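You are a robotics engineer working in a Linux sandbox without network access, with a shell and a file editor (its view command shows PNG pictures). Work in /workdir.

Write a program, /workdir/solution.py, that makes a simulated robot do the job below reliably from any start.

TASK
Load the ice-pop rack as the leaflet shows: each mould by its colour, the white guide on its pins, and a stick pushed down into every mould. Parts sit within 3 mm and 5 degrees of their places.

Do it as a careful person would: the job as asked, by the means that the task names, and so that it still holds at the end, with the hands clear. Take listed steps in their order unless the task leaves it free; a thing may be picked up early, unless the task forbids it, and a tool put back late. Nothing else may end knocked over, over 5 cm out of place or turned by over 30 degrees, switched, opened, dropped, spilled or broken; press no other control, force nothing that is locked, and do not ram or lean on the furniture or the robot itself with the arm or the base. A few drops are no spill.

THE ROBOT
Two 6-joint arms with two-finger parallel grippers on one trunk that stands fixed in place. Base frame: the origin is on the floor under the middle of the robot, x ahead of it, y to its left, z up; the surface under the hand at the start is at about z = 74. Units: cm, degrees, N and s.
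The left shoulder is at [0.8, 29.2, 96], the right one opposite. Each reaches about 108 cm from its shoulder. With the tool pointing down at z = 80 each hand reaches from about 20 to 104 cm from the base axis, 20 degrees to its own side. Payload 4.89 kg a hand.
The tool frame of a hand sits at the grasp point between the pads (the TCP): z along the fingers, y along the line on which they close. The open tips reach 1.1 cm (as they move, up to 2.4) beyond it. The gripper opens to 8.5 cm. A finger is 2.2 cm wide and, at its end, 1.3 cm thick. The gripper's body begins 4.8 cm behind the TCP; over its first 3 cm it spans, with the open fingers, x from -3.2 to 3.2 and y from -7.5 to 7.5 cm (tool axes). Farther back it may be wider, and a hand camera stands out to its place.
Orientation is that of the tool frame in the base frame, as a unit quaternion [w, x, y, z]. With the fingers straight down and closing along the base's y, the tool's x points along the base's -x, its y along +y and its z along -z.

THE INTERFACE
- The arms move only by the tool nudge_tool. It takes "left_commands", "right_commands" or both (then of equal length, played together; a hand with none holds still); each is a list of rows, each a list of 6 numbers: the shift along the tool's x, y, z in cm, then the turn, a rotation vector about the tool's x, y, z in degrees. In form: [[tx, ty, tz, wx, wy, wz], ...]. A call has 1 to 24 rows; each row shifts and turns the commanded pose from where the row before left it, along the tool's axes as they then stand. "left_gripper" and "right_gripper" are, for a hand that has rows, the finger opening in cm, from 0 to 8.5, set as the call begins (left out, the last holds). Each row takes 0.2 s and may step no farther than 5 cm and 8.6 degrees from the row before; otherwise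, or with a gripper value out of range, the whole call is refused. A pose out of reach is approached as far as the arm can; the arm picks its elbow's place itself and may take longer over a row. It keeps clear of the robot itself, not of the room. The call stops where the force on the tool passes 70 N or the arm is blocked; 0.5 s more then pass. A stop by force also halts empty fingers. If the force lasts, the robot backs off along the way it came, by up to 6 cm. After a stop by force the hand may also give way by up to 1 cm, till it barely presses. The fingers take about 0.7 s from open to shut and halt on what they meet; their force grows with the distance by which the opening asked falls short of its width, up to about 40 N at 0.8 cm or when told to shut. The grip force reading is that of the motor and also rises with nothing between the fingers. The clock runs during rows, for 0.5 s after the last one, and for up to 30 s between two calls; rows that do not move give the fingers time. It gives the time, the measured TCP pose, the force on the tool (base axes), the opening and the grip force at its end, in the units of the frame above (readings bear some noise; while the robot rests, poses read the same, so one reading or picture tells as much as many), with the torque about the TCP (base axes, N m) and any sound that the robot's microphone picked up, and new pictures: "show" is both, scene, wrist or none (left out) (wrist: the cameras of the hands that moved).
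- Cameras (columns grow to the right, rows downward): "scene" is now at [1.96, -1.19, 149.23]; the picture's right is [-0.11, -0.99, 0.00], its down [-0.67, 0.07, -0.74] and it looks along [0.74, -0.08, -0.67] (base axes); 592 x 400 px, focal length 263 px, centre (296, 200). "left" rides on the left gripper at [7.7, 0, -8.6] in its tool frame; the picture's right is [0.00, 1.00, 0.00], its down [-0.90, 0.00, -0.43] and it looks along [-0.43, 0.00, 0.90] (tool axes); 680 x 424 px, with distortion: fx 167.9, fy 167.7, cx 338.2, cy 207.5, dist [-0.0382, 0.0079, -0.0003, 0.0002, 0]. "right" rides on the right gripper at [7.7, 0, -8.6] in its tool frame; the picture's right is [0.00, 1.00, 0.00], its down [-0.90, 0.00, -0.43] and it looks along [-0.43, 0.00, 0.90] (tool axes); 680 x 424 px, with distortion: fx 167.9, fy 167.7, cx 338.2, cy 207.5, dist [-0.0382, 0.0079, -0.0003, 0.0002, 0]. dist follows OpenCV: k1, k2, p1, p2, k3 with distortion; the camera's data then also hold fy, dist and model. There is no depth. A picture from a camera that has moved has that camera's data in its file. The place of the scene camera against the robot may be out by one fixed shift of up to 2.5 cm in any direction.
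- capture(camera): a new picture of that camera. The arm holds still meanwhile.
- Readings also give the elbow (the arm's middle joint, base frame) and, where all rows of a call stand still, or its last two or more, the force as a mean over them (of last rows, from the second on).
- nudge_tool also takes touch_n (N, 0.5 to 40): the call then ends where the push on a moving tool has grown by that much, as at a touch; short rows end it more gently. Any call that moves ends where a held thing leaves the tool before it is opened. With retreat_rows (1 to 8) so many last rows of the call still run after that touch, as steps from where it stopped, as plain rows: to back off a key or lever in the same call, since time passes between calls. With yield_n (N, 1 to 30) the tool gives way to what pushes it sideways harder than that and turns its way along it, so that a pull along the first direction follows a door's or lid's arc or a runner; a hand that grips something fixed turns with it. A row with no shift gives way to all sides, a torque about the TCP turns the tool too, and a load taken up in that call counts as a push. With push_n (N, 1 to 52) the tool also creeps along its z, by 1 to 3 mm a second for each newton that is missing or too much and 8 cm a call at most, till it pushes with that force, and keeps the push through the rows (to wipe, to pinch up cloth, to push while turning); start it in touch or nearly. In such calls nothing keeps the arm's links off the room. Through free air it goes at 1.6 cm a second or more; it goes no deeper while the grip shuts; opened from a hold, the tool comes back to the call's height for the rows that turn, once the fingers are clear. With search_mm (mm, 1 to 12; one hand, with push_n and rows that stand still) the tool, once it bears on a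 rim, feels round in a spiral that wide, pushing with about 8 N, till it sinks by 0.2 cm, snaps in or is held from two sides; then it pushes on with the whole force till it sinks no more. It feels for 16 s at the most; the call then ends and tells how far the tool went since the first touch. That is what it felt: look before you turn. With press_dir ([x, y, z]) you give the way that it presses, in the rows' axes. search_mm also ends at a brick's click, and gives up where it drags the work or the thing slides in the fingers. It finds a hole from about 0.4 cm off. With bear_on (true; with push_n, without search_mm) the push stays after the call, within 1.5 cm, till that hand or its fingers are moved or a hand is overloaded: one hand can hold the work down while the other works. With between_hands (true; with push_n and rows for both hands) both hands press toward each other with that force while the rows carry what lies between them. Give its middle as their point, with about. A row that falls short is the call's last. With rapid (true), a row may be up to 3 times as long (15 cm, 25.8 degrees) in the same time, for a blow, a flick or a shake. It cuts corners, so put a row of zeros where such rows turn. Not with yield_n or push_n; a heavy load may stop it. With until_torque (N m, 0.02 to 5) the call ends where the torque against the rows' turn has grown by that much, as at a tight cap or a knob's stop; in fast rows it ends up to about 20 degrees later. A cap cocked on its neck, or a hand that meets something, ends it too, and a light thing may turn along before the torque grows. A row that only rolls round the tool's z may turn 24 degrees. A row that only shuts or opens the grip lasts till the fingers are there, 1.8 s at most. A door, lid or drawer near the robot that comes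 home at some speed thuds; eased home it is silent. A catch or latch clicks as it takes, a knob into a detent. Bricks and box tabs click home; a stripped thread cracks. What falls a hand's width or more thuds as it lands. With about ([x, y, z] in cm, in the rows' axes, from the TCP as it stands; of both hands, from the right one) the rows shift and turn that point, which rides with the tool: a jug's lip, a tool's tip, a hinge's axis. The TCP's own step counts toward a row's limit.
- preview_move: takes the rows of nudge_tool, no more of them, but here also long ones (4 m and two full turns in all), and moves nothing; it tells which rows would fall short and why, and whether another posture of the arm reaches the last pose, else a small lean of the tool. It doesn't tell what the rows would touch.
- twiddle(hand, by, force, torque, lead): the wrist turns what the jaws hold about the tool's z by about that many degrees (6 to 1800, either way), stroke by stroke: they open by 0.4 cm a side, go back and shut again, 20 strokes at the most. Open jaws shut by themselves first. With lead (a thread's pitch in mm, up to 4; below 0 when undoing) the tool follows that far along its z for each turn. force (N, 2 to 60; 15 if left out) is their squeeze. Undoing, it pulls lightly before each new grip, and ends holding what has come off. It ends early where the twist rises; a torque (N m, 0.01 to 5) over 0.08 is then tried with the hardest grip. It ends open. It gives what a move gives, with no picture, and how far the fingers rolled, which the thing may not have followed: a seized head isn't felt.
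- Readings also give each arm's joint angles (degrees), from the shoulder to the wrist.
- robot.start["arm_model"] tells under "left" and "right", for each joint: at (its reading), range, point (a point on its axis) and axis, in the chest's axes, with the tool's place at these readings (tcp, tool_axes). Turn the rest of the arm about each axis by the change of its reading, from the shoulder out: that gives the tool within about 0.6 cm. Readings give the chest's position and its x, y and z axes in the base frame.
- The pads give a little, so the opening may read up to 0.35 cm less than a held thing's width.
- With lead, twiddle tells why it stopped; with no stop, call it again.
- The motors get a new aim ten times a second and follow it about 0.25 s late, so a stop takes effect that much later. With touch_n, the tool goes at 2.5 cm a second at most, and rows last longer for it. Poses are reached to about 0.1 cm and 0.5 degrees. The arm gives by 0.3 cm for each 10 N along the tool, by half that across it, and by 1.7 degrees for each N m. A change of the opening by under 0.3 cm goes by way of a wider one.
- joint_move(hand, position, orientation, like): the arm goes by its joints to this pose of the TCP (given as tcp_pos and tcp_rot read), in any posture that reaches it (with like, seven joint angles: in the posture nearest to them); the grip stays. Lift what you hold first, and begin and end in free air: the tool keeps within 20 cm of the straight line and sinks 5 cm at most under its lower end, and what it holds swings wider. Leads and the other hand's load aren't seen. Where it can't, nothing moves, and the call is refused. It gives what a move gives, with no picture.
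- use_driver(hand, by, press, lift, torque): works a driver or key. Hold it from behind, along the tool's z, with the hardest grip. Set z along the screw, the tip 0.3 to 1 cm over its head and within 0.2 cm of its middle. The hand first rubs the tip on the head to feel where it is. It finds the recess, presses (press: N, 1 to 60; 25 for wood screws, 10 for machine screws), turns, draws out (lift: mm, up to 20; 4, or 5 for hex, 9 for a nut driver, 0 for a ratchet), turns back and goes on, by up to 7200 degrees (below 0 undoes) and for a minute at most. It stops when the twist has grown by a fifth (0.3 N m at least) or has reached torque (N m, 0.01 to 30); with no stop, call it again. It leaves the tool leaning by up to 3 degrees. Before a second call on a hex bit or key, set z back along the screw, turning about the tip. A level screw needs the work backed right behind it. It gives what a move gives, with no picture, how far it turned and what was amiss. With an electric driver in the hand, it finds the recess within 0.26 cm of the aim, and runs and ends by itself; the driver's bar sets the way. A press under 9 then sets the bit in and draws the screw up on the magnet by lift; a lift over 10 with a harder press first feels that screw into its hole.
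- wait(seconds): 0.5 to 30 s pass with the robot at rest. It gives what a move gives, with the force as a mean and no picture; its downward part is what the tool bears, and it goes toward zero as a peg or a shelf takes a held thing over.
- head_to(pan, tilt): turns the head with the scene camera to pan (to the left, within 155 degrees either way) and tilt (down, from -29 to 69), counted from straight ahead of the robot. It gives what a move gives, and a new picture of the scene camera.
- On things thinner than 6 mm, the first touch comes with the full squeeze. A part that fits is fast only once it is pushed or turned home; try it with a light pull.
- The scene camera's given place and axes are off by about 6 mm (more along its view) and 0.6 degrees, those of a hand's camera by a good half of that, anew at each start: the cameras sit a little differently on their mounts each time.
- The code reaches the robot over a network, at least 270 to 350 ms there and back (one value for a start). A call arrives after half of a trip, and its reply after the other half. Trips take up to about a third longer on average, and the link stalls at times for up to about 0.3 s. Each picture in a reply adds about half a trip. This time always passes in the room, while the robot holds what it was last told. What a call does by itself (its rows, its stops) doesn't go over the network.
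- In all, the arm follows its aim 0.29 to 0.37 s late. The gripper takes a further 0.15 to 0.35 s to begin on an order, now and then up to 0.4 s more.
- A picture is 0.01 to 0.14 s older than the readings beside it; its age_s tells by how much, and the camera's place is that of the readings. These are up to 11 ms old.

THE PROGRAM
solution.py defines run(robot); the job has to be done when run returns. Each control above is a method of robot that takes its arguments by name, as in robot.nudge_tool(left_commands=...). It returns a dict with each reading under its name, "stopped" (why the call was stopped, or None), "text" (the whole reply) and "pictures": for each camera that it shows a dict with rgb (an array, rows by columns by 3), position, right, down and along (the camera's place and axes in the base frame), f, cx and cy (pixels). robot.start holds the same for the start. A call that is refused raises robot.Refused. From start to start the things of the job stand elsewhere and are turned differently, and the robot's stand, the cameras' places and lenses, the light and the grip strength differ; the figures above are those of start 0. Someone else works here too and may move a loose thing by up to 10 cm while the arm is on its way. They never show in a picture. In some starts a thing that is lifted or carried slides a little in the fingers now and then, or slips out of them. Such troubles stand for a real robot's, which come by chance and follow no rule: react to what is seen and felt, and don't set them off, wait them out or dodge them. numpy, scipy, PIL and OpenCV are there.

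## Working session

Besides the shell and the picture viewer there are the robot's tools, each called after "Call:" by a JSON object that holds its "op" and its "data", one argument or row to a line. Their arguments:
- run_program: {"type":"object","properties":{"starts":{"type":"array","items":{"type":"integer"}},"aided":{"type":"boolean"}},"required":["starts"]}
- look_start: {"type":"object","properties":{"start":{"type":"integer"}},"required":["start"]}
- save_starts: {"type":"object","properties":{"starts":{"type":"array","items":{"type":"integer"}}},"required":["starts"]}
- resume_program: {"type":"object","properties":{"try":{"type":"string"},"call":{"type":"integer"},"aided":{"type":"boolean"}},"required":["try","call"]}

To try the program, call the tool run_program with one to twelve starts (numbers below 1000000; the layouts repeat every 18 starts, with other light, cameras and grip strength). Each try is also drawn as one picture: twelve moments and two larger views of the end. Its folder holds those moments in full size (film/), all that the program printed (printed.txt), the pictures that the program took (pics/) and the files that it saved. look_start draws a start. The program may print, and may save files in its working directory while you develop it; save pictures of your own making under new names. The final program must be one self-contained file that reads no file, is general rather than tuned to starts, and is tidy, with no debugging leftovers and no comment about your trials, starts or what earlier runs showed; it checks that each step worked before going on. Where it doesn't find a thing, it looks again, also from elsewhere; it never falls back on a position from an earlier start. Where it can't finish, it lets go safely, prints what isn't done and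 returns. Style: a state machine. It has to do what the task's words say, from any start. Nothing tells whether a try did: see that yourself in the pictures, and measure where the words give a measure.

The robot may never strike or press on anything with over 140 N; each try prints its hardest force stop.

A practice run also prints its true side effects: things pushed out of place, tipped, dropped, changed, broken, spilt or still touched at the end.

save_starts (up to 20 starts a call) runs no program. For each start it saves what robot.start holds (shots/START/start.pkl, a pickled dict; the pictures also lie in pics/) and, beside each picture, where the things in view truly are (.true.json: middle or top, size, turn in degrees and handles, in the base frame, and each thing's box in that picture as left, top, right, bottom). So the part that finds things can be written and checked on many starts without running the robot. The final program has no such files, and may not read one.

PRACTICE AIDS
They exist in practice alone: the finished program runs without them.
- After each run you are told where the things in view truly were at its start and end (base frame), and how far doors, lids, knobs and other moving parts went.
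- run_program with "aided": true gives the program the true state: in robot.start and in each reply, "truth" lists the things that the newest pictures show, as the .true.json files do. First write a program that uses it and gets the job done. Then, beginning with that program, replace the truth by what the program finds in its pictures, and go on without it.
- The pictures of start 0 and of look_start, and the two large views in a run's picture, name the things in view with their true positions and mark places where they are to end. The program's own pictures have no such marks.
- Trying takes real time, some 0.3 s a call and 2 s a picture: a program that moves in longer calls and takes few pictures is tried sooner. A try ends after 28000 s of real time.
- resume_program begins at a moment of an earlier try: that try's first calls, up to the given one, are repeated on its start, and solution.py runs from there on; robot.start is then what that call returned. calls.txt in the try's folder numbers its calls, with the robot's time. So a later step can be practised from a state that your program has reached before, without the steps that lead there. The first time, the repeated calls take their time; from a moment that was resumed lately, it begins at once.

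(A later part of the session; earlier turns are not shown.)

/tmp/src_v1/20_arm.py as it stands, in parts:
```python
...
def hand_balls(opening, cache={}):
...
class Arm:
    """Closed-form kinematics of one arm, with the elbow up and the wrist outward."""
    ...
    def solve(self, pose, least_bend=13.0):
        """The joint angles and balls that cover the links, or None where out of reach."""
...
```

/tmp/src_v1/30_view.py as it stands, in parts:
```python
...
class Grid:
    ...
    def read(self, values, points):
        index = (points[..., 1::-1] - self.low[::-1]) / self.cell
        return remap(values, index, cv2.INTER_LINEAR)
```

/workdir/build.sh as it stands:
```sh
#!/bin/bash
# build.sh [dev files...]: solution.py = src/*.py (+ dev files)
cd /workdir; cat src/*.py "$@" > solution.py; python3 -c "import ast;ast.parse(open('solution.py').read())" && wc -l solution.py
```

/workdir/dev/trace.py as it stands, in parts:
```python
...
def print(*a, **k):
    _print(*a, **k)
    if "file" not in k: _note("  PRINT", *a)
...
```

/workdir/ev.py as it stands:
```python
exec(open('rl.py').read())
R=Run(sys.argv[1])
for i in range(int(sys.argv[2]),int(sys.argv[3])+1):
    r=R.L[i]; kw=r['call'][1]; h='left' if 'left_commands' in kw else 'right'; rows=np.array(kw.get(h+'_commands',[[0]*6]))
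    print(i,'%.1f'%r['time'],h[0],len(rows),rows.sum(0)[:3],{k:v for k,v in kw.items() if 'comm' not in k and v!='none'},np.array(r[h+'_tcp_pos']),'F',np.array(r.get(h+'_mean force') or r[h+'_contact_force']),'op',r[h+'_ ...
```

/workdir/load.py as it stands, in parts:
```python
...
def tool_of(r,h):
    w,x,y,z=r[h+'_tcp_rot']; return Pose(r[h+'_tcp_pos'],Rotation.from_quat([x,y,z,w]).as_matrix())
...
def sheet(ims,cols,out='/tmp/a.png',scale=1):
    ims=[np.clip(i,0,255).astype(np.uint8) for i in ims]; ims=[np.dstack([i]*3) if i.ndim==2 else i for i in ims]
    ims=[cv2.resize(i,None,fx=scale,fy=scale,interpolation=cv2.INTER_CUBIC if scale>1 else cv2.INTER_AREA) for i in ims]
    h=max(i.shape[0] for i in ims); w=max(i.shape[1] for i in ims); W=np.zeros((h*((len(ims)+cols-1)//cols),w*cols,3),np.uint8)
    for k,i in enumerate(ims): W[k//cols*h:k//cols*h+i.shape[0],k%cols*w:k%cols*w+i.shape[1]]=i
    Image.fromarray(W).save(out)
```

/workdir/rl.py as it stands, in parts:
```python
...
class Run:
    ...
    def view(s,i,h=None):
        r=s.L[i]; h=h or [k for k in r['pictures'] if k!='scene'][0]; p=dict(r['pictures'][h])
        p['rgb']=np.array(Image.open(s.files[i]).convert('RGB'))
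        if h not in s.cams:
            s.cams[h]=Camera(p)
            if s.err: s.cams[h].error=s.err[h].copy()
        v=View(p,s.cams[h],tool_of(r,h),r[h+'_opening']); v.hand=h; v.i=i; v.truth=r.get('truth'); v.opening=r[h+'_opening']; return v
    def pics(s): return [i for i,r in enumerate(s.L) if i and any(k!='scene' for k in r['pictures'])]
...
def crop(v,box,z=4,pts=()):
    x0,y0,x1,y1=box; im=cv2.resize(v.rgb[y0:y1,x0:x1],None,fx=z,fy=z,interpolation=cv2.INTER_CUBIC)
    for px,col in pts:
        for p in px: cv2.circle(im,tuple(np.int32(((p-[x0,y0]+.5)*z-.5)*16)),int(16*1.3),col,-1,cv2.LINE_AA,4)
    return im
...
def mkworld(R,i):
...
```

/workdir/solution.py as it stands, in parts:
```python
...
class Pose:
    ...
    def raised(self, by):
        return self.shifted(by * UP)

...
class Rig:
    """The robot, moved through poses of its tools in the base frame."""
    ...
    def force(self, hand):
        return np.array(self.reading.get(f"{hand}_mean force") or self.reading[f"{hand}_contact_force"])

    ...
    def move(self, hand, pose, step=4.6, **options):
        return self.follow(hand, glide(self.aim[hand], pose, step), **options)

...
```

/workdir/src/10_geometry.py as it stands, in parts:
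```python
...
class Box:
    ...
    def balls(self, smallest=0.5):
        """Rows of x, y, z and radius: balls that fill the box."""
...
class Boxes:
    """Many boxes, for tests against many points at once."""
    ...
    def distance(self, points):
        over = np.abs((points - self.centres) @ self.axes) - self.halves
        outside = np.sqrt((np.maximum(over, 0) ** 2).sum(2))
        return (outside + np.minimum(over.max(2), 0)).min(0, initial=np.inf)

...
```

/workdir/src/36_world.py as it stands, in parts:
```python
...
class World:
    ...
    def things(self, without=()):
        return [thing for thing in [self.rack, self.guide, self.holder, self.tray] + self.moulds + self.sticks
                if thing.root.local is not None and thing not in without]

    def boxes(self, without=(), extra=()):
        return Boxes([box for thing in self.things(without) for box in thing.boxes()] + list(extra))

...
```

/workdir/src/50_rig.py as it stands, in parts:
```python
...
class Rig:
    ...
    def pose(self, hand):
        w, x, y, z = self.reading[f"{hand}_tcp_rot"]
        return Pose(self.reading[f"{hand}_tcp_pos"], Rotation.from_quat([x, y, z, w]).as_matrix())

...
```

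Call:
{"op": "run_program", "data": {
  "starts": [14,17,19,21,22,30],
  "aided": true
}}

```text
start 14: the program ran to its end; ended at 1008 s after 358 calls; force stops 0; side effects: none; picture: runs/013_start14/film.png
truly, at the start (base frame, cm): ice-pop rack middle [86.4, -17.5, 79.9], turned -94.0 degrees; mamey mould middle [95.4, 6.6, 79.2], turned -94.0 degrees; mamey mould middle [87.8, 12.4, 79.2], turned -94.0 degrees; lime mould middle [95.0, 1.5, 79.2], turned -94.0 degrees; lime mould middle [78.2, 17.8, 78.7], turned -102.0 degrees; hibiscus mould middle [95.7, 11.8, 79.2], turned -94.0 degrees; hibiscus mould middle [87.0, 2.1, 79.2], turned -94.0 degrees; pineapple mould middle [86.4, 27.1, 78.7], turned -116.0 degrees; pineapple mould middle [78.0, 11.7, 78.7], turned -134.0 degrees; slotted stick guide middle [105.0, -18.1, 75.7], turned -87.0 degrees; ice-pop stick middle [82.8, -41.9, 80.4], turned -53.0 degrees; ice-pop stick middle [86.9, -39.1, 80.4], turned -53.0 degrees; ice-pop stick middle [84.9, -44.8, 80.4], turned -53.0 degrees; ice-pop stick middle [89.1, -42.0, 80.4], turned -53.0 degrees; ice-pop stick middle [87.1, -47.6, 80.4], turned -53.0 degrees; ice-pop stick middle [91.2, -44.8, 80.4], turned -53.0 degrees
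truly, at the end (base frame, cm): ice-pop rack middle [86.4, -17.5, 79.9], turned -94.0 degrees; mamey mould middle [90.4, -9.4, 79.4], turned -95.0 degrees; mamey mould middle [83.6, -9.0, 79.4], turned -94.0 degrees; lime mould middle [83.2, -14.4, 79.4], turned -94.0 degrees; lime mould middle [89.9, -15.0, 79.4], turned -94.0 degrees; hibiscus mould middle [82.8, -20.0, 79.4], turned -94.0 degrees; hibiscus mould middle [89.6, -20.4, 79.4], turned -94.0 degrees; pineapple mould middle [82.4, -25.5, 79.4], turned -94.0 degrees; pineapple mould middle [89.2, -25.9, 79.4], turned -94.0 degrees; slotted stick guide middle [86.3, -17.4, 85.9], turned -94.0 degrees; ice-pop stick middle [90.3, -9.4, 83.7], turned 86.0 degrees; ice-pop stick middle [89.5, -20.5, 83.7], turned 87.0 degrees; ice-pop stick middle [90.0, -15.0, 83.7], turned 86.0 degrees; ice-pop stick middle [89.1, -25.8, 83.7], turned 86.0 degrees; ice-pop stick middle [83.2, -14.4, 83.7], turned -94.0 degrees; ice-pop stick middle [82.4, -25.5, 83.7], turned 86.0 degrees
The rack is loaded.

start 17: the program ran to its end; ended at 1354 s after 495 calls; force stops 0; side effects: none; picture: runs/013_start17/film.png
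truly, at the start (base frame, cm): ice-pop rack middle [77.3, -12.6, 79.9], turned -95.0 degrees; mamey mould middle [86.9, 12.4, 79.2], turned -89.0 degrees; mamey mould middle [78.8, 17.4, 79.2], turned -89.0 degrees; lime mould middle [87.0, 7.2, 79.2], turned -89.0 degrees; lime mould middle [70.1, 24.3, 78.7], turned -54.0 degrees; hibiscus mould middle [86.8, 17.6, 79.2], turned -89.0 degrees; hibiscus mould middle [68.7, 6.2, 78.7], turned 139.0 degrees; pineapple mould middle [94.6, 31.9, 78.7], turned 130.0 degrees; pineapple mould middle [78.9, 12.2, 79.2], turned -89.0 degrees; slotted stick guide middle [95.0, -13.7, 75.7], turned -92.0 degrees; ice-pop stick middle [77.8, -31.1, 80.4], turned -85.0 degrees; ice-pop stick middle [82.8, -30.9, 80.4], turned -85.0 degrees; ice-pop stick middle [78.1, -34.7, 80.4], turned -85.0 degrees; ice-pop stick middle [83.1, -34.4, 80.4], turned -85.0 degrees; ice-pop stick middle [78.4, -38.2, 80.4], turned -85.0 degrees; ice-pop stick middle [83.4, -38.0, 80.4], turned -85.0 degrees
truly, at the end (base frame, cm): ice-pop rack middle [77.3, -12.6, 79.9], turned -95.0 degrees; mamey mould middle [74.7, -4.1, 79.4], turned -95.0 degrees; mamey mould middle [81.4, -4.6, 79.4], turned -95.0 degrees; lime mould middle [80.8, -10.2, 79.4], turned -95.0 degrees; lime mould middle [74.1, -9.5, 79.4], turned -95.0 degrees; hibiscus mould middle [73.7, -15.1, 79.4], turned -95.0 degrees; hibiscus mould middle [80.4, -15.7, 79.4], turned 85.0 degrees; pineapple mould middle [73.1, -20.6, 79.4], turned 85.0 degrees; pineapple mould middle [79.9, -21.1, 79.4], turned -95.0 degrees; slotted stick guide middle [77.2, -12.7, 85.9], turned -95.0 degrees; ice-pop stick middle [81.3, -4.7, 83.7], turned -95.0 degrees; ice-pop stick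 middle [80.8, -10.2, 83.7], turned -94.0 degrees; ice-pop stick middle [80.4, -15.8, 83.7], turned -95.0 degrees; ice-pop stick middle [80.0, -21.1, 83.7], turned -94.0 degrees; ice-pop stick middle [73.6, -15.1, 83.7], turned -95.0 degrees; ice-pop stick middle [73.1, -20.5, 83.7], turned -95.0 degrees
The guide wasn't gripped.
The stick stopped 6.8 cm above its place.
The stick stopped 6.6 cm above its place.
The stick stopped 6.2 cm above its place.
The stick stopped 6.0 cm above its place.
The stick stopped 6.7 cm above its place.
The stick stopped 6.7 cm above its place.
The stick stopped 5.2 cm above its place.
The stick stopped 7.0 cm above its place.
The stick stopped 7.4 cm above its place.
The stick stopped 2.6 cm above its place.
The stick didn't go into its place.
The stick stopped 3.7 cm above its place.
The stick stopped 3.3 cm above its place.
The stick stopped 3.7 cm above its place.
The stick stopped 2.9 cm above its place.
The stick stopped 3.6 cm above its place.
The stick stopped 3.0 cm above its place.
The stick stopped 4.1 cm above its place.
The stick stopped 6.7 cm above its place.
The stick stopped 6.5 cm above its place.
The stick stopped 6.4 cm above its place.
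The stick stopped 5.8 cm above its place.
The stick stopped 6.8 cm above its place.
The stick stopped 6.7 cm above its place.
The stick stopped 6.6 cm above its place.
The stick wasn't gripped.
The stick wasn't found again.
Not in the rack: stick

start 19: the program ran to its end; ended at 951 s after 340 calls; force stops 0; side effects: none; picture: runs/013_start19/film.png
truly, at the start (base frame, cm): ice-pop rack middle [75.8, -21.6, 79.9], turned -84.0 degrees; mamey mould middle [84.2, 2.9, 79.2], turned -90.0 degrees; mamey mould middle [69.2, 6.7, 78.7], turned -4.0 degrees; lime mould middle [84.2, -2.3, 79.2], turned -90.0 degrees; lime mould middle [74.5, 19.7, 78.7], turned -36.0 degrees; hibiscus mould middle [84.2, 8.1, 79.2], turned -90.0 degrees; hibiscus mould middle [76.2, -2.3, 79.2], turned -90.0 degrees; pineapple mould middle [84.2, 13.3, 79.2], turned -90.0 degrees; pineapple mould middle [68.3, 0.8, 78.7], turned -90.0 degrees; slotted stick guide middle [97.8, -26.0, 75.7], turned -78.0 degrees; ice-pop stick middle [75.2, -45.8, 80.4], turned -93.0 degrees; ice-pop stick middle [80.1, -46.2, 80.4], turned -93.0 degrees; ice-pop stick middle [75.0, -49.4, 80.4], turned -93.0 degrees; ice-pop stick middle [80.0, -49.8, 80.4], turned -93.0 degrees; ice-pop stick middle [74.8, -53.0, 80.4], turned -93.0 degrees; ice-pop stick middle [79.8, -53.4, 80.4], turned -93.0 degrees
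truly, at the end (base frame, cm): ice-pop rack middle [75.8, -21.6, 79.9], turned -84.0 degrees; mamey mould middle [78.1, -13.1, 79.4], turned -84.0 degrees; mamey mould middle [71.6, -13.8, 79.4], turned -84.0 degrees; lime mould middle [78.8, -18.5, 79.4], turned -84.0 degrees; lime mould middle [72.1, -19.3, 79.4], turned -84.0 degrees; hibiscus mould middle [72.7, -24.6, 79.4], turned -84.0 degrees; hibiscus mould middle [79.4, -24.0, 79.4], turned -83.0 degrees; pineapple mould middle [73.2, -30.3, 79.4], turned -84.0 degrees; pineapple mould middle [80.0, -29.4, 79.4], turned -83.0 degrees; slotted stick guide middle [75.7, -21.5, 85.9], turned -84.0 degrees; ice-pop stick middle [79.5, -23.9, 83.7], turned -84.0 degrees; ice-pop stick middle [80.0, -29.4, 83.7], turned -83.0 degrees; ice-pop stick middle [78.7, -18.5, 83.7], turned -84.0 degrees; ice-pop stick middle [78.1, -13.0, 83.7], turned -84.0 degrees; ice-pop stick middle [73.3, -30.1, 83.7], turned -83.0 degrees; ice-pop stick middle [72.6, -24.7, 83.7], turned 96.0 degrees
The mamey mould stopped 1.4 cm above its place.
The stick stopped 7.9 cm above its place.
The rack is loaded.

start 21: the program ran to its end; ended at 1695 s after 429 calls; force stops 0; side effects: none; picture: runs/013_start21/film.png
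truly, at the start (base frame, cm): ice-pop rack middle [82.9, -12.9, 79.9], turned -98.0 degrees; mamey mould middle [89.2, 12.9, 79.2], turned -90.0 degrees; mamey mould middle [71.7, 16.4, 78.7], turned -41.0 degrees; lime mould middle [89.2, 7.7, 79.2], turned -90.0 degrees; lime mould middle [80.8, 33.0, 78.7], turned 170.0 degrees; hibiscus mould middle [89.2, 18.1, 79.2], turned -90.0 degrees; hibiscus mould middle [72.5, 6.5, 78.7], turned -106.0 degrees; pineapple mould middle [89.2, 23.3, 79.2], turned -90.0 degrees; pineapple mould middle [81.2, 12.9, 79.2], turned -90.0 degrees; slotted stick guide middle [102.7, -2.1, 75.7], turned -93.0 degrees; ice-pop stick middle [79.5, -34.4, 80.4], turned -101.0 degrees; ice-pop stick middle [84.4, -35.6, 80.4], turned -101.0 degrees; ice-pop stick middle [78.8, -38.0, 80.4], turned -101.0 degrees; ice-pop stick middle [83.7, -39.1, 80.4], turned -101.0 degrees; ice-pop stick middle [78.2, -41.5, 80.4], turned -101.0 degrees; ice-pop stick middle [83.0, -42.7, 80.4], turned -101.0 degrees
truly, at the end (base frame, cm): ice-pop rack middle [82.9, -12.9, 79.9], turned -98.0 degrees; mamey mould middle [89.2, 12.9, 79.2], turned -90.0 degrees; mamey mould middle [71.7, 16.4, 78.7], turned -41.0 degrees; lime mould middle [89.2, 7.7, 79.2], turned -90.0 degrees; lime mould middle [80.8, 33.0, 78.7], turned 170.0 degrees; hibiscus mould middle [89.2, 18.1, 79.2], turned -90.0 degrees; hibiscus mould middle [72.5, 6.5, 78.7], turned -106.0 degrees; pineapple mould middle [89.2, 23.3, 79.2], turned -90.0 degrees; pineapple mould middle [81.2, 12.9, 79.2], turned -90.0 degrees; slotted stick guide middle [102.7, -2.1, 75.7], turned -93.0 degrees; ice-pop stick middle [79.5, -34.4, 80.4], turned -101.0 degrees; ice-pop stick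 middle [84.4, -35.6, 80.4], turned -101.0 degrees; ice-pop stick middle [78.8, -38.0, 80.4], turned -101.0 degrees; ice-pop stick middle [83.7, -39.1, 80.4], turned -101.0 degrees; ice-pop stick middle [78.2, -41.5, 80.4], turned -101.0 degrees; ice-pop stick middle [83.0, -42.7, 80.4], turned -101.0 degrees
The guide wasn't gripped.
The guide wasn't gripped.
The guide wasn't gripped.
The guide wasn't gripped.
The guide wasn't gripped.
The guide wasn't gripped.
The guide wasn't gripped.
The guide wasn't gripped.
The guide wasn't gripped.
The guide wasn't gripped.
The guide wasn't gripped.
The guide wasn't gripped.
The guide wasn't gripped.
The guide wasn't gripped.
The guide wasn't gripped.
The guide wasn't gripped.
The guide wasn't gripped.
The guide wasn't gripped.
The guide wasn't gripped.
The guide wasn't gripped.
The guide wasn't gripped.
The guide wasn't gripped.
The guide wasn't gripped.
The guide wasn't gripped.
The guide wasn't gripped.
The guide wasn't gripped.
The guide wasn't gripped.
The guide wasn't gripped.
The guide wasn't gripped.
The guide wasn't gripped.
Not in the rack: lime mould, mamey mould, mamey mould, lime mould, pineapple mould, hibiscus mould, hibiscus mould, pineapple mould, guide, stick, stick, stick, stick, stick, stick, stick, stick

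start 22: the program ran to its end; ended at 277 s after 84 calls; force stops 0; side effects: none; picture: runs/013_start22/film.png
truly, at the start (base frame, cm): ice-pop rack middle [75.5, -13.2, 79.9], turned -89.0 degrees; mamey mould middle [83.9, 12.1, 79.2], turned -93.0 degrees; mamey mould middle [76.2, 17.7, 79.2], turned -93.0 degrees; lime mould middle [96.1, 9.1, 78.7], turned 28.0 degrees; lime mould middle [74.0, 33.2, 78.7], turned -161.0 degrees; hibiscus mould middle [84.2, 17.3, 79.2], turned -93.0 degrees; hibiscus mould middle [75.7, 7.3, 79.2], turned -93.0 degrees; pineapple mould middle [96.8, 18.1, 78.7], turned -43.0 degrees; pineapple mould middle [76.0, 12.5, 79.2], turned -93.0 degrees; slotted stick guide middle [95.1, -11.9, 75.7], turned 98.0 degrees; ice-pop stick middle [77.2, -37.3, 80.4], turned -60.0 degrees; ice-pop stick middle [81.6, -35.0, 80.4], turned -60.0 degrees; ice-pop stick middle [79.0, -40.5, 80.4], turned -60.0 degrees; ice-pop stick middle [83.4, -38.2, 80.4], turned -60.0 degrees; ice-pop stick middle [80.8, -43.6, 80.4], turned -60.0 degrees; ice-pop stick middle [85.2, -41.3, 80.4], turned -60.0 degrees
truly, at the end (base frame, cm): ice-pop rack middle [75.5, -13.2, 79.9], turned -89.0 degrees; mamey mould middle [72.0, -5.1, 79.4], turned -89.0 degrees; mamey mould middle [78.8, -4.9, 79.4], turned -89.0 degrees; lime mould middle [103.1, 2.8, 75.1], turned -69.0 degrees; lime mould middle [78.8, -10.5, 79.4], turned 92.0 degrees; hibiscus mould middle [84.2, 17.3, 79.2], turned -93.0 degrees; hibiscus mould middle [75.7, 7.3, 79.2], turned -93.0 degrees; pineapple mould middle [96.8, 18.1, 78.7], turned -43.0 degrees; pineapple mould middle [76.0, 12.5, 79.2], turned -93.0 degrees; slotted stick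 guide middle [95.1, -11.9, 75.7], turned 98.0 degrees; ice-pop stick middle [77.2, -37.3, 80.4], turned -60.0 degrees; ice-pop stick middle [81.6, -35.0, 80.4], turned -60.0 degrees; ice-pop stick middle [79.0, -40.5, 80.4], turned -60.0 degrees; ice-pop stick middle [83.4, -38.2, 80.4], turned -60.0 degrees; ice-pop stick middle [80.8, -43.6, 80.4], turned -60.0 degrees; ice-pop stick middle [85.2, -41.3, 80.4], turned -60.0 degrees
The lime mould left the fingers.
The lime mould wasn't found again.
Not in the rack: lime mould, pineapple mould, hibiscus mould, pineapple mould, hibiscus mould, guide, stick, stick, stick, stick, stick, stick, stick, stick

start 30: the program ran to its end; ended at 940 s after 328 calls; force stops 0; side effects: none; picture: runs/013_start30/film.png
truly, at the start (base frame, cm): ice-pop rack middle [67.5, -26.2, 79.9], turned -89.0 degrees; mamey mould middle [74.2, -2.1, 79.2], turned -90.0 degrees; mamey mould middle [57.1, 1.7, 78.7], turned 19.0 degrees; lime mould middle [74.2, -7.3, 79.2], turned -90.0 degrees; lime mould middle [57.6, 9.6, 78.7], turned 123.0 degrees; hibiscus mould middle [74.2, 3.1, 79.2], turned -90.0 degrees; hibiscus mould middle [57.6, -7.4, 78.7], turned -70.0 degrees; pineapple mould middle [80.0, 16.2, 78.7], turned 17.0 degrees; pineapple mould middle [66.2, -2.1, 79.2], turned -90.0 degrees; slotted stick guide middle [85.0, -27.0, 75.7], turned -90.0 degrees; ice-pop stick middle [61.3, -48.0, 80.4], turned -100.0 degrees; ice-pop stick middle [66.2, -49.2, 80.4], turned -100.0 degrees; ice-pop stick middle [60.7, -51.6, 80.4], turned -100.0 degrees; ice-pop stick middle [65.6, -52.7, 80.4], turned -100.0 degrees; ice-pop stick middle [60.0, -55.1, 80.4], turned -100.0 degrees; ice-pop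 stick middle [64.9, -56.3, 80.4], turned -100.0 degrees
truly, at the end (base frame, cm): ice-pop rack middle [67.5, -26.2, 79.9], turned -89.0 degrees; mamey mould middle [70.7, -17.9, 79.4], turned -89.0 degrees; mamey mould middle [64.0, -18.1, 79.4], turned -89.0 degrees; lime mould middle [70.9, -23.4, 79.4], turned -88.0 degrees; lime mould middle [64.1, -23.6, 79.4], turned 91.0 degrees; hibiscus mould middle [70.9, -28.8, 79.4], turned -88.0 degrees; hibiscus mould middle [64.1, -28.9, 79.4], turned -89.0 degrees; pineapple mould middle [64.3, -34.4, 79.4], turned -89.0 degrees; pineapple mould middle [71.1, -34.4, 79.4], turned -88.0 degrees; slotted stick guide middle [67.5, -26.2, 85.9], turned -89.0 degrees; ice-pop stick middle [64.1, -23.5, 83.7], turned -88.0 degrees; ice-pop stick middle [64.1, -29.0, 83.7], turned -89.0 degrees; ice-pop stick middle [64.2, -34.5, 83.7], turned -89.0 degrees; ice-pop stick middle [70.7, -17.9, 83.7], turned -88.0 degrees; ice-pop stick middle [70.9, -23.4, 83.7], turned -88.0 degrees; ice-pop stick middle [71.0, -28.8, 83.7], turned -89.0 degrees
The rack is loaded.
```

```bash
cd /workdir; cp -r src dev/src_v2; head -14 runs/013_start21/trace.txt | cut -c1-220; python3 ev.py 013_start21 14 24 | cut -c1-250; grep -n -A12 "CHOOSE.*guide" runs/013_start17/trace.txt | cut -c1-200 | head -24
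```

```text
[6 16]   find rack True 0.97/141 d[ 0.34 -0.26  0.61 -0.    0.    0.76] 1.00/165 d[ 0.49 -0.12 -0.6  -0.    0.    0.99] err [ 0.42 -0.17  0.  ] lean 0.0/0 dyaw -0.3
[6 16]   find guide True 0.37/38 d[ 0.13 -0.04 -0.03  0.   -0.    7.45] 1.00/106 d[ 0.92 -0.36 -0.81 -0.    0.    0.46] err [0.38 0.   0.  ] lean 0.0/0 dyaw 0.5
[6 16]   find holder True 0.77/35 d[ 0.11 -1.41  0.17 -0.    0.    0.69] 0.98/50 d[-0.91 -1.15 -0.8  -0.   -0.    1.25] 
[6 16]   find tray True 1.00/39 d[ 0.12  0.27  0.75 -0.   -0.   -0.08] 1.00/53 d[ 0.08  0.25  0.83 -0.    0.    0.19] 
[14 62] SURVEY -> CHOOSE cpu 28.5 {'left': array([ 0.29, -0.32,  0.5 ,  0.33, -0.16,  0.11]), 'right': array([-0.02,  0.14, -0.82,  0.24,  0.13,  0.35])}
[14 62] CHOOSE -> APPROACH cpu 0.8 guide at [102.72  -2.06  74.  ] right w4.0 tilt -45 yaw -176 cost 33.6 goal None [102.   2.  74.]
[17 90]   track guide True 0.99/74 d[ 0.12 -0.01 -0.    0.   -0.    0.02] err [0.04 0.16 0.  ] lean 0.0/0 dyaw 0.1
[18 92]   track guide True 0.92/79 d[-0.01  0.03 -0.    0.   -0.    0.02] err [-0.    0.15  0.  ] lean 0.0/0 dyaw 0.1
[18 92] APPROACH -> GRASP cpu 0.4 
[21 100]   PRINT The guide wasn't gripped.
[21 100] GRASP -> CHOOSE cpu 0.0 
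[21 100] CHOOSE -> SEARCH cpu 0.0 
[28 130]   find guide True 0.99/118 d[-0.22  0.04 -0.05 -0.   -0.    0.01] 1.00/124 d[-0.25  0.2   0.03  0.   -0.    0.12] err [-0.04  0.08  0.  ] lean 0.0/0 dyaw 0.1
[28 130] SEARCH -> CHOOSE cpu 1.0 
14 61.5 l 13 [ 0.37 -6.41  0.04] {'show': 'wrist', 'left_gripper': 8.5} [85.43 10.7  96.09] F [-0.12  0.39 -0.07] op 8.49 0.1  []
15 81.3 l 14 [ 53.49  -0.44 -11.9 ] {} [ 39.99  44.97 107.94] F [0.4 0.3 0.1] op 8.49 0.0  []
16 87.2 r 24 [-30.22 -37.06  13.49] {'right_gripper': 6.0} [95.63 -4.84 92.33] F [-0.8  0.8 -0.8] op 6.03 0.2  []
17 90.1 r 5 [ 3.24 -3.52  5.19] {'show': 'wrist'} [101.99  -2.1   90.52] F [0.23 0.18 0.28] op 6.03 0.0  []
18 92.5 r 6 [-4.5  -0.11  4.5 ] {'show': 'wrist'} [102.03  -1.91  84.14] F [ 0.04  0.09 -0.09] op 6.03 0.1  []
19 93.9 r 1 [-0.75  0.06  0.62] {} [102.03  -2.01  83.15] F [ 0.8 -0.5 -0.1] op 6.01 0.0  []
20 97.3 r 11 [-4.24  0.    4.24] {'touch_n': 4.0} [101.85  -2.05  77.83] F [-0.5 -0.1  0.5] op 6.04 0.0 stopped in row 11 (right hand): the force on the tool changed by as mu []
21 100.0 r 8 [ 9.01  0.   -9.01] {} [101.83  -2.04  90.65] F [ 0.4  0.5 -0.3] op 6.04 0.0  []
22 106.0 r 24 [ 16.28  43.84 -18.97] {} [ 42.14 -27.2  106.07] F [-0.1  0.7 -0.2] op 6.04 0.1  []
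23 107.5 r 3 [ 6.81 -1.31 -1.32] {} [ 35.81 -29.92 107.85] F [0.5 0.  0. ] op 6.04 0.0  []
24 112.3 l 19 [-42.94 -46.95  27.42] {'show': 'wrist', 'left_gripper': 8.5} [91.22 -2.02 98.  ] F [ 1.04 -0.4   0.26] op 8.49 0.0  []
118:[160 482] CHOOSE -> APPROACH cpu 0.5 guide at [ 94.91 -13.76  74.  ] right w4.0 tilt -10 yaw 178 cost 2.7 goal rack [ 0.   0.  10.2]
119-[163 495]   track guide True 1.00/114 d[ 0.03  0.04 -0.   -0.    0.    0.11] err [-0.13 -0.03  0.  ] lean 0.0/0 dyaw 0.2
120-[164 498]   track guide True 1.00/98 d[-0.02 -0.   -0.   -0.    0.   -0.02] err [-0.13 -0.05  0.  ] lean 0.0/0 dyaw 0.2
121-[164 498] APPROACH -> GRASP cpu 0.3 
122-[170 513]   PRINT The guide wasn't gripped.
123-[170 513] GRASP -> CHOOSE cpu 0.0 
124-[170 513] CHOOSE -> SEARCH cpu 0.0 
125-[175 535]   find guide True 0.98/124 d[-0.28 -0.09 -0.03  0.   -0.    0.7 ] 1.00/101 d[-0.32 -0.08  0.02  0.   -0.    0.71] err [-0.08 -0.    0.  ] lean 0.0/0 dyaw -0.3
126-[175 535] SEARCH -> CHOOSE cpu 1.2 
127:[175 535] CHOOSE -> APPROACH cpu 0.5 guide at [ 96.12 -22.2   74.  ] right w4.0 tilt 10 yaw -2 cost 0.6 goal rack [ 0.   0.  10.2]
128-[177 545]   track guide True 0.99/124 d[-0.01 -0.02 -0.    0.    0.    0.02] err [-0.07 -0.01 -0.  ] lean 0.0/0 dyaw -0.3
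129-[178 548]   track guide True 1.00/117 d[ 0.02 -0.   -0.   -0.    0.    0.02] err [-0.07  0.01 -0.  ] lean 0.0/0 dyaw -0.3
130-[178 548] APPROACH -> GRASP cpu 0.2 
131-[184 564] GRASP -> CARRY cpu 0.0 
132-[185 566] CARRY -> INSERT cpu 0.1 
133-[185 566]   track_held guide True 0.84/90 d[-0.06  0.05 -0.02 -0.08  0.01 -0.51] 0.87/90 d[ 0.    0.   -0.    2.99  0.01 -0.  ] err [-0.16 -0.09 -0.02] lean 0.3/0 dyaw -0.4 local [ 0.64 -0.06  3.3
134-[185 566]   track rack True 0.96/53 d[-0.05  0.11  0.    0.    0.    0.05] err [-0.09 -0.06 -0.  ] lean 0.0/0 dyaw -0.1
135-[187 573]   track_held guide True 0.87/90 d[-0.    0.02  0.01  0.    0.04 -0.02] 0.87/91 d[0.   0.4  0.4  0.   0.01 0.01] err [-0.13 -0.03 -0.03] lean 0.3/0 dyaw -0.5 local [ 0.66 -0.06  3.38]
136-[187 573]   track rack True 0.96/52 d[-0.01  0.03  0.    0.   -0.   -0.02] err [-0.13 -0.07 -0.  ] lean 0.0/0 dyaw -0.1
137-[191 587]   press True 10.27->10.23 [-2.  -3.6  3.5] [-1.3 -1.1  5.4]
138-[191 587] INSERT -> RELEASE cpu 6.7 
139-[193 592]   stands guide True 0.98/113 d[ 0.05  0.01 -0.   -0.31  0.    0.16] err [-0.13 -0.07 -0.  ] lean 0.0/0 dyaw -0.1
```

```bash
cd /workdir && n=$(grep -n "stick stopped 6.8" runs/013_start17/trace.txt | head -1 | cut -d: -f1); tail -n +$((n-10)) runs/013_start17/trace.txt | cut -c1-190 | head -50
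```

```text
[297 880] CHOOSE -> APPROACH cpu 0.4 stick at [ 83.7  -41.62  74.7 ] right w1.0 tilt 15 yaw -85 cost 7.2 goal rack [2.75 3.4  4.  ]
[298 885]   track stick True 0.91/68 d[ 0.12  0.05  0.   -0.    0.    0.09] err [  3.65 -20.4   -3.3 ] lean 0.0/0 dyaw 8.9
[299 888]   track stick True 0.96/68 d[-0.05 -0.04  0.   -0.    0.   -0.06] err [  3.69 -20.45  -3.3 ] lean 0.0/0 dyaw 8.9
[299 888] APPROACH -> GRASP cpu 0.2 
[305 904] GRASP -> CARRY cpu 0.1 
[306 907] CARRY -> INSERT cpu 0.0 
[306 907]   track rack True 0.99/97 d[ 0.   -0.04  0.   -0.    0.    0.07] err [-0.14 -0.   -0.  ] lean 0.0/0 dyaw -0.0
[308 911]   track_tip stick True err [-0.98  6.02  9.31] lean 5.7/0 dyaw -0.1 local [ 3.6   0.48 11.34]
[308 911]   track rack True 0.98/94 d[-0.01  0.   -0.    0.    0.   -0.04] err [-0.14 -0.01 -0.  ] lean 0.0/0 dyaw -0.1
[311 918]   press True 10.75->10.75 [-0.1  0.9  3.3]
[311 918]   PRINT The stick stopped 6.8 cm above its place.
[313 922]   track_tip stick True err [-0.96  6.04  9.3 ] lean 7.3/0 dyaw -0.1 local [ 4.82  0.95 10.8 ]
[313 922]   track rack True 0.91/100 d[0.05 0.01 0.   0.   0.   0.01] err [-0.14  0.04 -0.  ] lean 0.0/0 dyaw -0.0
[316 929]   press True 10.56->10.56 [0.2 0.4 3.7]
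[316 929]   PRINT The stick stopped 6.6 cm above its place.
[318 933]   track_tip stick True err [-0.95  6.36  9.29] lean 6.7/0 dyaw 0.4 local [ 5.85  1.4  10.17]
[318 933]   track rack True 0.93/92 d[-0.02  0.01 -0.    0.   -0.    0.05] err [-0.15  0.02 -0.  ] lean 0.0/0 dyaw 0.0
[321 941]   press True 10.24->10.22 [-0.2  0.9  3.3]
[321 941]   PRINT The stick stopped 6.2 cm above its place.
[323 945]   track_tip stick True err [-1.07  6.36  9.28] lean 9.3/0 dyaw -0.1 local [6.8  1.72 8.65]
[323 945]   track rack True 0.87/77 d[ 0.   -0.01  0.   -0.    0.   -0.03] err [-0.14  0.02 -0.  ] lean 0.0/0 dyaw -0.0
[327 955]   press True 10.07->10.04 [0.2 1.5 1.9] [-0.1  1.2  4.5]
[327 955]   PRINT The stick stopped 6.0 cm above its place.
[329 959]   track_tip stick False err [-1.42  5.54  9.32] lean 0.1/0 dyaw -0.1 local [6.28 1.72 8.1 ]
[329 959]   track rack True 0.83/66 d[ 0.03  0.    0.    0.   -0.    0.06] err [-0.14  0.05 -0.  ] lean 0.0/0 dyaw 0.0
[333 968]   press True 10.81->10.74 [0.  0.4 1.9] [0.2 1.5 4.6]
[333 968]   PRINT The stick stopped 6.7 cm above its place.
[335 972]   track_tip stick False err [-1.47  5.48  9.32] lean 0.1/0 dyaw -0.1 local [6.28 1.72 8.1 ]
[335 972]   track rack True 0.91/66 d[-0.01  0.01  0.    0.   -0.    0.04] err [-0.16  0.04 -0.  ] lean 0.0/0 dyaw 0.1
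[339 980]   press True 10.74->10.70 [0.8 0.5 2.1] [0.7 2.  4.5]
[339 980]   PRINT The stick stopped 6.7 cm above its place.
[341 984]   track_tip stick True err [-1.16  6.57  9.48] lean 11.6/0 dyaw -0.0 local [7.65 2.06 6.49]
[341 984]   track rack True 0.89/66 d[-0.01 -0.02 -0.    0.    0.   -0.02] err [-0.14  0.04 -0.  ] lean 0.0/0 dyaw 0.0
[346 997]   press True 9.41->9.19 [ 0.   0.3 -0.3] [0.1 0.6 1.3] [0.4 2.  3.3]
[346 997]   PRINT The stick stopped 5.2 cm above its place.
[348 1001]   track_tip stick True err [-0.96  5.26  9.4 ] lean 2.7/0 dyaw 0.0 local [6.01 2.6  6.  ]
[348 1001]   track rack True 0.98/42 d[ 0.    0.04 -0.    0.    0.   -0.06] err [-0.18  0.04 -0.  ] lean 0.0/0 dyaw -0.0
[352 1009]   press True 11.12->11.03 [-0.2  0.5  2.1] [0.3 2.  4.2]
[352 1009]   PRINT The stick stopped 7.0 cm above its place.
[354 1013]   track_tip stick True err [-0.95  5.23  9.38] lean 4.4/0 dyaw 0.2 local [5.5  3.2  6.61]
[354 1013]   track rack True 0.95/44 d[-0.02 -0.01  0.   -0.   -0.    0.04] err [-0.17  0.02 -0.  ] lean 0.0/0 dyaw 0.0
[358 1021]   press True 11.50->11.42 [-0.9  1.   2.5] [-0.4  1.3  4.3]
[358 1021]   PRINT The stick stopped 7.4 cm above its place.
[360 1025]   track_tip stick True err [-0.86  5.03  9.29] lean 7.8/1 dyaw 0.1 local [4.98 3.86 7.99]
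[360 1025]   track rack True 0.98/54 d[-0.02  0.01  0.   -0.   -0.   -0.02] err [-0.19  0.   -0.  ] lean 0.0/0 dyaw 0.0
[364 1037]   press True 6.72->6.65 [-0.1  0.3  1.2] [0.  1.  3.9]
[364 1037]   PRINT The stick stopped 2.6 cm above its place.
[366 1041]   PRINT The stick didn't go into its place.
[366 1041] INSERT -> TURN_BACK cpu 1.4 
[366 1041] TURN_BACK -> CARRY cpu 0.0 
```

```bash
cd /workdir && grep "CHOOSE -> APPROACH" runs/013_start21/trace.txt | cut -c40-130 | awk 'NR<9 || NR%6==0'; python3 - <<'EOF'
exec(open('rl.py').read())
R=Run('013_start21')
print([ (i,r['call'][1].keys().__iter__().__next__()[0],np.round(r['right_tcp_pos'][2],2),np.round(r['left_tcp_pos'][2],2)) for i,r in enumerate(R.L) if r.get('stopped')][:12])
R3=Run('012_start3')
ims=[R.view(18).rgb, R3.view(R3.pics()[10]).rgb]
R=Run('013_start17')
for i in (308,313):
    v=R.view(i); ims.append(crop(v,(255,150,425,256),4))
sheet(ims,2)
EOF
python3 ev.py 012_start3 17 22 | cut -c1-200
```

```text
e at [102.72  -2.06  74.  ] right w4.0 tilt -45 yaw -176 cost 33.6 goal None [102.   2.  74
de at [102.66  -2.02  74.  ] right w4.0 tilt -45 yaw -176 cost 36.0 goal None [102.   2.  7
de at [102.65  -2.04  74.  ] right w4.0 tilt -45 yaw -176 cost 38.4 goal None [102.   2.  7
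de at [102.62  -2.04  74.  ] right w4.0 tilt -45 yaw -176 cost 40.9 goal None [102.   2.  7
de at [102.63  -2.02  74.  ] right w4.0 tilt -45 yaw -176 cost 43.4 goal None [102.   2.  7
de at [102.63  -2.02  74.  ] right w4.0 tilt -45 yaw -176 cost 45.9 goal None [102.   2.  7
de at [102.65  -2.04  74.  ] right w4.0 tilt -45 yaw -176 cost 48.5 goal None [102.   2.  7
ide at [102.64  -2.04  74.  ] right w4.0 tilt -45 yaw -176 cost 50.9 goal None [102.   2.  
ide at [102.66  -2.02  74.  ] right w4.0 tilt -45 yaw -176 cost 61.0 goal None [102.   2.  
uide at [102.65  -2.03  74.  ] right w4.0 tilt -45 yaw -176 cost 76.0 goal None [102.   2. 
uide at [102.65  -2.03  74.  ] right w4.0 tilt -45 yaw -176 cost 91.0 goal None [102.   2. 
uide at [102.64  -2.03  74.  ] right w4.0 tilt -45 yaw -176 cost 105.9 goal None [102.   2.
[(20, 'r', np.float64(77.83), np.float64(107.97)), (34, 'r', np.float64(77.84), np.float64(108.16)), (48, 'r', np.float64(77.78), np.float64(108.1)), (62, 'r', np.float64(77.82), np.float64(107.87)), (76, 'r', np.float64(77.83), np.float64(107.89)), (90, 'r', np.float64(77.83), np.float64(107.88)), (104, 'r', np.float64(77.83), np.float64(108.12)), (118, 'r', np.float64(77.86), np.float64(107.83)), (132, 'r', np.float64(77.85), np.float64(107.87)), (146, 'r', np.float64(77.89), np.float64(107.64)), (160, 'r', np.float64(77.86), np.float64(107.88)), (174, 'r', np.float64(77.85), np.float64(108.29))]
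17 78.8 r 5 [ 3.68 -3.5   4.92] {'show': 'wrist'} [102.18  -2.27  90.57] F [-0.02  0.24  0.24] op 6.04 0.1  []
18 81.2 r 6 [-4.1  -0.11  4.85] {'show': 'wrist'} [102.15  -2.11  84.3 ] F [-0.1  -0.01 -0.2 ] op 6.02 0.2  []
19 82.6 r 1 [-0.68 -0.05  0.78] {} [102.12  -1.99  83.19] F [-0.6 -0.8 -0.1] op 6.03 0.0  []
20 86.2 r 11 [-3.86  0.    4.6 ] {'touch_n': 4.0} [102.07  -2.09  77.19] F [ 0.6  0.3 -0.5] op 5.96 0.0  []
21 87.8 r 3 [0. 0. 0.] {'show': 'wrist'} [102.07  -2.08  77.2 ] F [-0.07 -0.08  0.13] op 5.96 0.0  []
22 90.3 r 4 [0. 0. 0.] {'right_gripper': 0.0} [102.07  -2.09  77.21] F [ 0.01 -0.08  0.12] op 4.13 23.7  []
```

View /tmp/a.png

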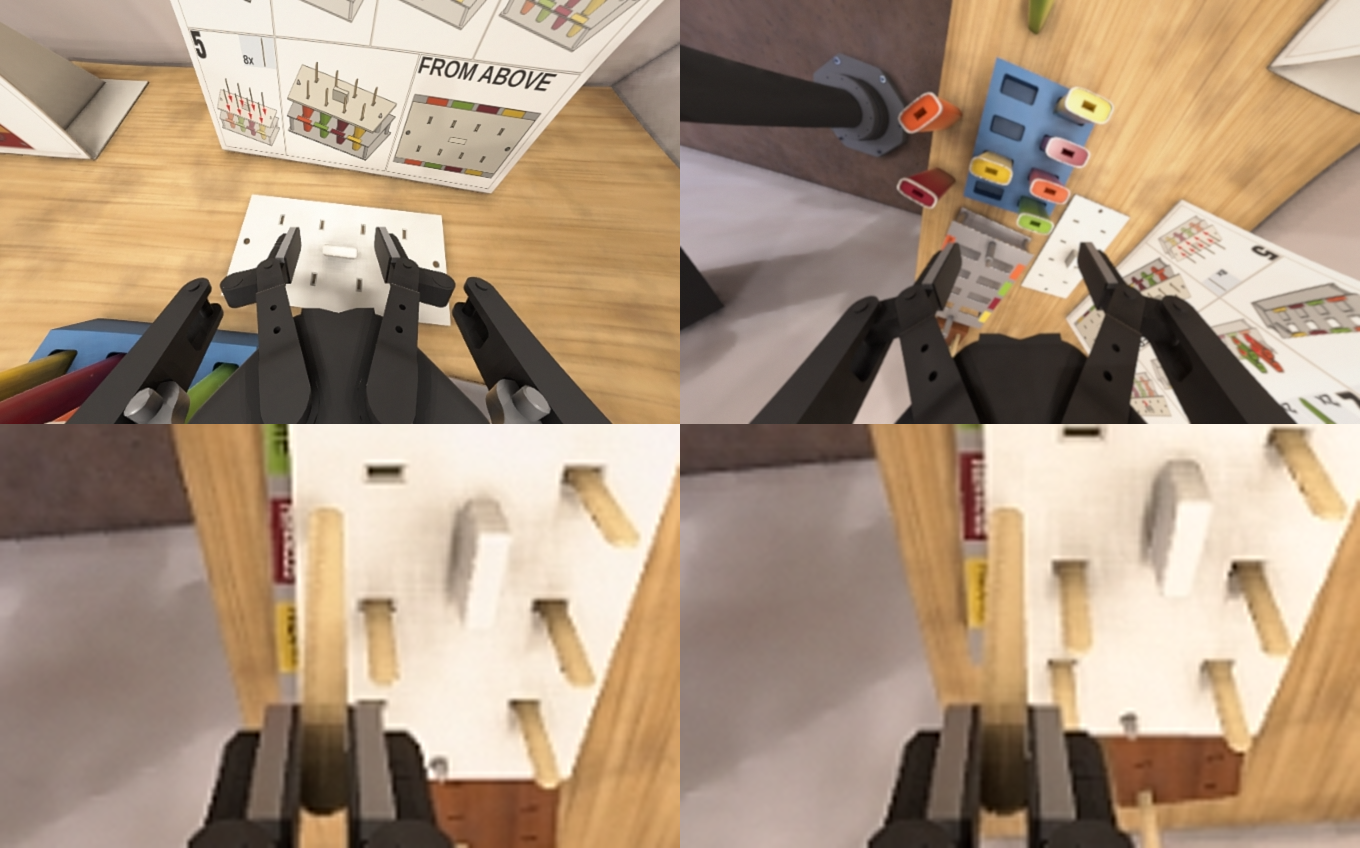

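```bash
cd /workdir && python3 - <<'EOF'
exec(open('rl.py').read())
R=Run('013_start21')
print(R.L[20]['text'][:1500])
a=Arm('right',R.L[0]); r=R.L[20]; t=tool_of(r,'right'); ang,balls=a.solve(t); print(ang); print(balls[:11])
w=mkworld(R,20)
for th in w.things():
    B=Boxes(th.boxes()); hb=hand_balls(6.0); d=(B.distance(balls[:,:3])-balls[:,3]); e=B.distance(t(hb[:,:3]))-hb[:,3]
    if min(d.min(),e.min())<4: print(th.name,th.pose.p,d.min().round(2),d.argmin(),e.min().round(2),hb[e.argmin()])
EOF
ls runs/013_start21/film
```

```text
time: 97.3
left_tcp_pos: [40.02, 44.99, 107.97]
left_tcp_rot: [0.001, 0.001, 1.0, -0.003]
left_contact_force: [-0.2, -0.2, -0.3]
left_wrist_torque: [-0.01, 0.03, 0.0]
left_opening: 8.49
left_gripper_force: 0.2
left_joint angles: [-28.4, -24.7, 0.0, 118.2, 93.5, 89.7, -28.5]
left_elbow: [-9.18, 32.76, 134.46]
right_tcp_pos: [101.85, -2.05, 77.83]
right_tcp_rot: [-0.014, 0.923, 0.033, 0.382]
right_contact_force: [-0.5, -0.1, 0.5]
right_wrist_torque: [-0.02, 0.01, -0.03]
right_opening: 6.04
right_gripper_force: 0.0
right_joint angles: [17.4, 84.5, 0.0, 23.5, 152.1, 99.4, -170.5]
right_elbow: [46.13, -28.98, 100.19]
right joints allow a turn about the tool's z of: [340.0, 0.0]
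chest position: [0.01, 0.02, 95.99]
chest axes: [[1.0, 0.0, 0.0], [0.0, 1.0, 0.0], [0.0, 0.0, 1.0]]
head pan, tilt: [-4.8, 42.4]
stopped in row 11 (right hand): the force on the tool changed by as much as was asked; the commanded pose now lies on the row's line, as far along as the tool got
[  17.38   84.39   23.68  152.26   99.31 -170.5 ]
[[ 91.83  -2.78  87.89   4.3 ]
 [ 88.31  -3.03  91.42   4.3 ]
 [ 84.78  -3.29  94.96   4.3 ]
 [ 83.37  -3.39  96.38   4.3 ]
 [ 81.36  -4.36  91.48   4.3 ]
 [ 77.94  -5.43  87.99   4.3 ]
 [ 76.57  -5.86  86.6    4.3 ]
 [ 79.26  -9.63  87.99   4.3 ]
 [ 80.6  -13.92  87.99   4.3 ]
 [ 81.94 -18.22  87.99   4.3 ]
 [ 82.33 -19.46  87.99   4.3 ]]
rack [ 82.93 -12.81  74.  ] 1.33 10 1.76 [ 0.   -0.55 -8.    3.2 ]
guide [102.7   -1.95  74.  ] 9.64 0 0.9 [-0.43 -3.67  1.25  0.67]
lime mould [89.18  7.78 74.5 ] 5.82 0 3.9 [-0.5  -6.27 -7.6   0.9 ]
00_0s.png
01_58s.png
02_113s.png
03_196s.png
04_284s.png
05_402s.png
06_560s.png
07_776s.png
08_1019s.png
09_1256s.png
10_1474s.png
11_1695s.png
```

```bash
cd /workdir && grep -n "GRASP -> CHOOSE" runs/013_start21/trace.txt | cut -d']' -f1 | tr '\n' ' '; python3 -c "
exec(open('rl.py').read())
F=sorted(glob.glob('runs/013_start21/film/*.png'))[2:11]; ims=[np.array(Image.open(f).convert('RGB')) for f in F]; print(ims[0].shape); sheet(ims,3,scale=.7)"
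```

```text
11:[21 100 20:[35 154 29:[49 208 38:[63 262 47:[77 317 56:[91 372 65:[105 426 74:[119 480 83:[133 534 92:[147 589 101:[161 644 110:[175 700 119:[189 754 128:[203 809 137:[217 863 146:[231 919 155:[245 974 164:[259 1029 173:[273 1083 182:[287 1138 191:[301 1194 200:[315 1249 209:[329 1304 218:[343 1359 227:[357 1414 236:[371 1468 245:[385 1523 254:[399 1578 263:[413 1633 (400, 640, 3)
```

View /tmp/a.png

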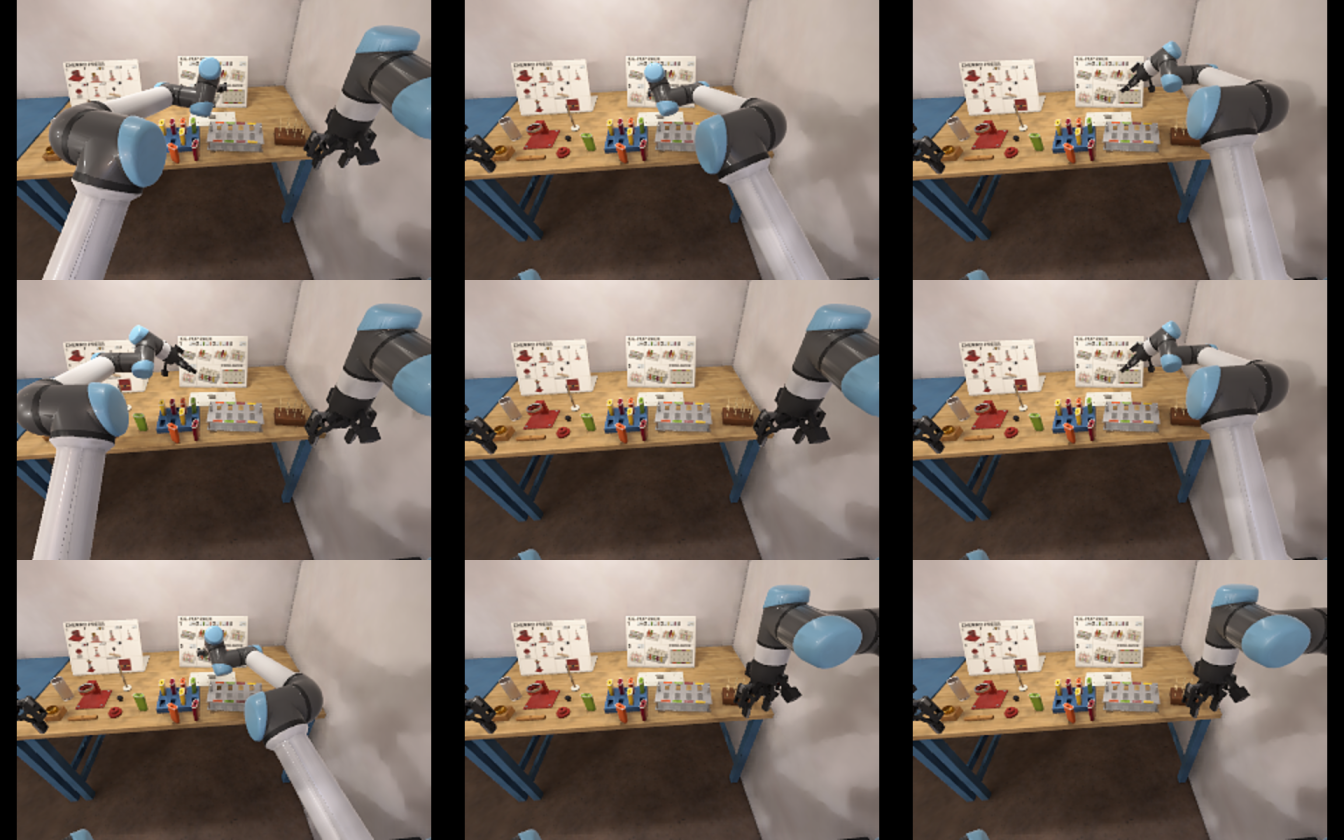

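```bash
cd /workdir && cp solution.py /tmp/sol_v2.py && cat > dev/probe2.py <<'EOF'

def run(robot):
    np.set_printoptions(precision=2, suppress=True)
    rig = Rig(robot); h = "right"
    rig.move(h, rig.aim[h].raised(-4.8), step=1.0, rest=3)
    for k in range(9):
        rig.move(h, rig.aim[h].raised(-0.2), rest=4); r = rig.reading
        print(np.array(r["right_tcp_pos"]), rig.force(h), r["right_wrist_torque"], r["stopped"])
        if np.linalg.norm(rig.force(h)) > 20: break
    robot.nudge_tool(right_commands=[[0]*6], show="both")
    robot.nudge_tool(right_commands=[[0]*6], show="both")
EOF
./build.sh dev/probe2.py; sed -n 18,22p runs/013_start21/calls.txt | cut -c1-150
```

```text
1670 solution.py
18 92.5 s nudge_tool
19 93.9 s nudge_tool
20 97.3 s nudge_tool
21 100.0 s nudge_tool
22 106.0 s nudge_tool
```

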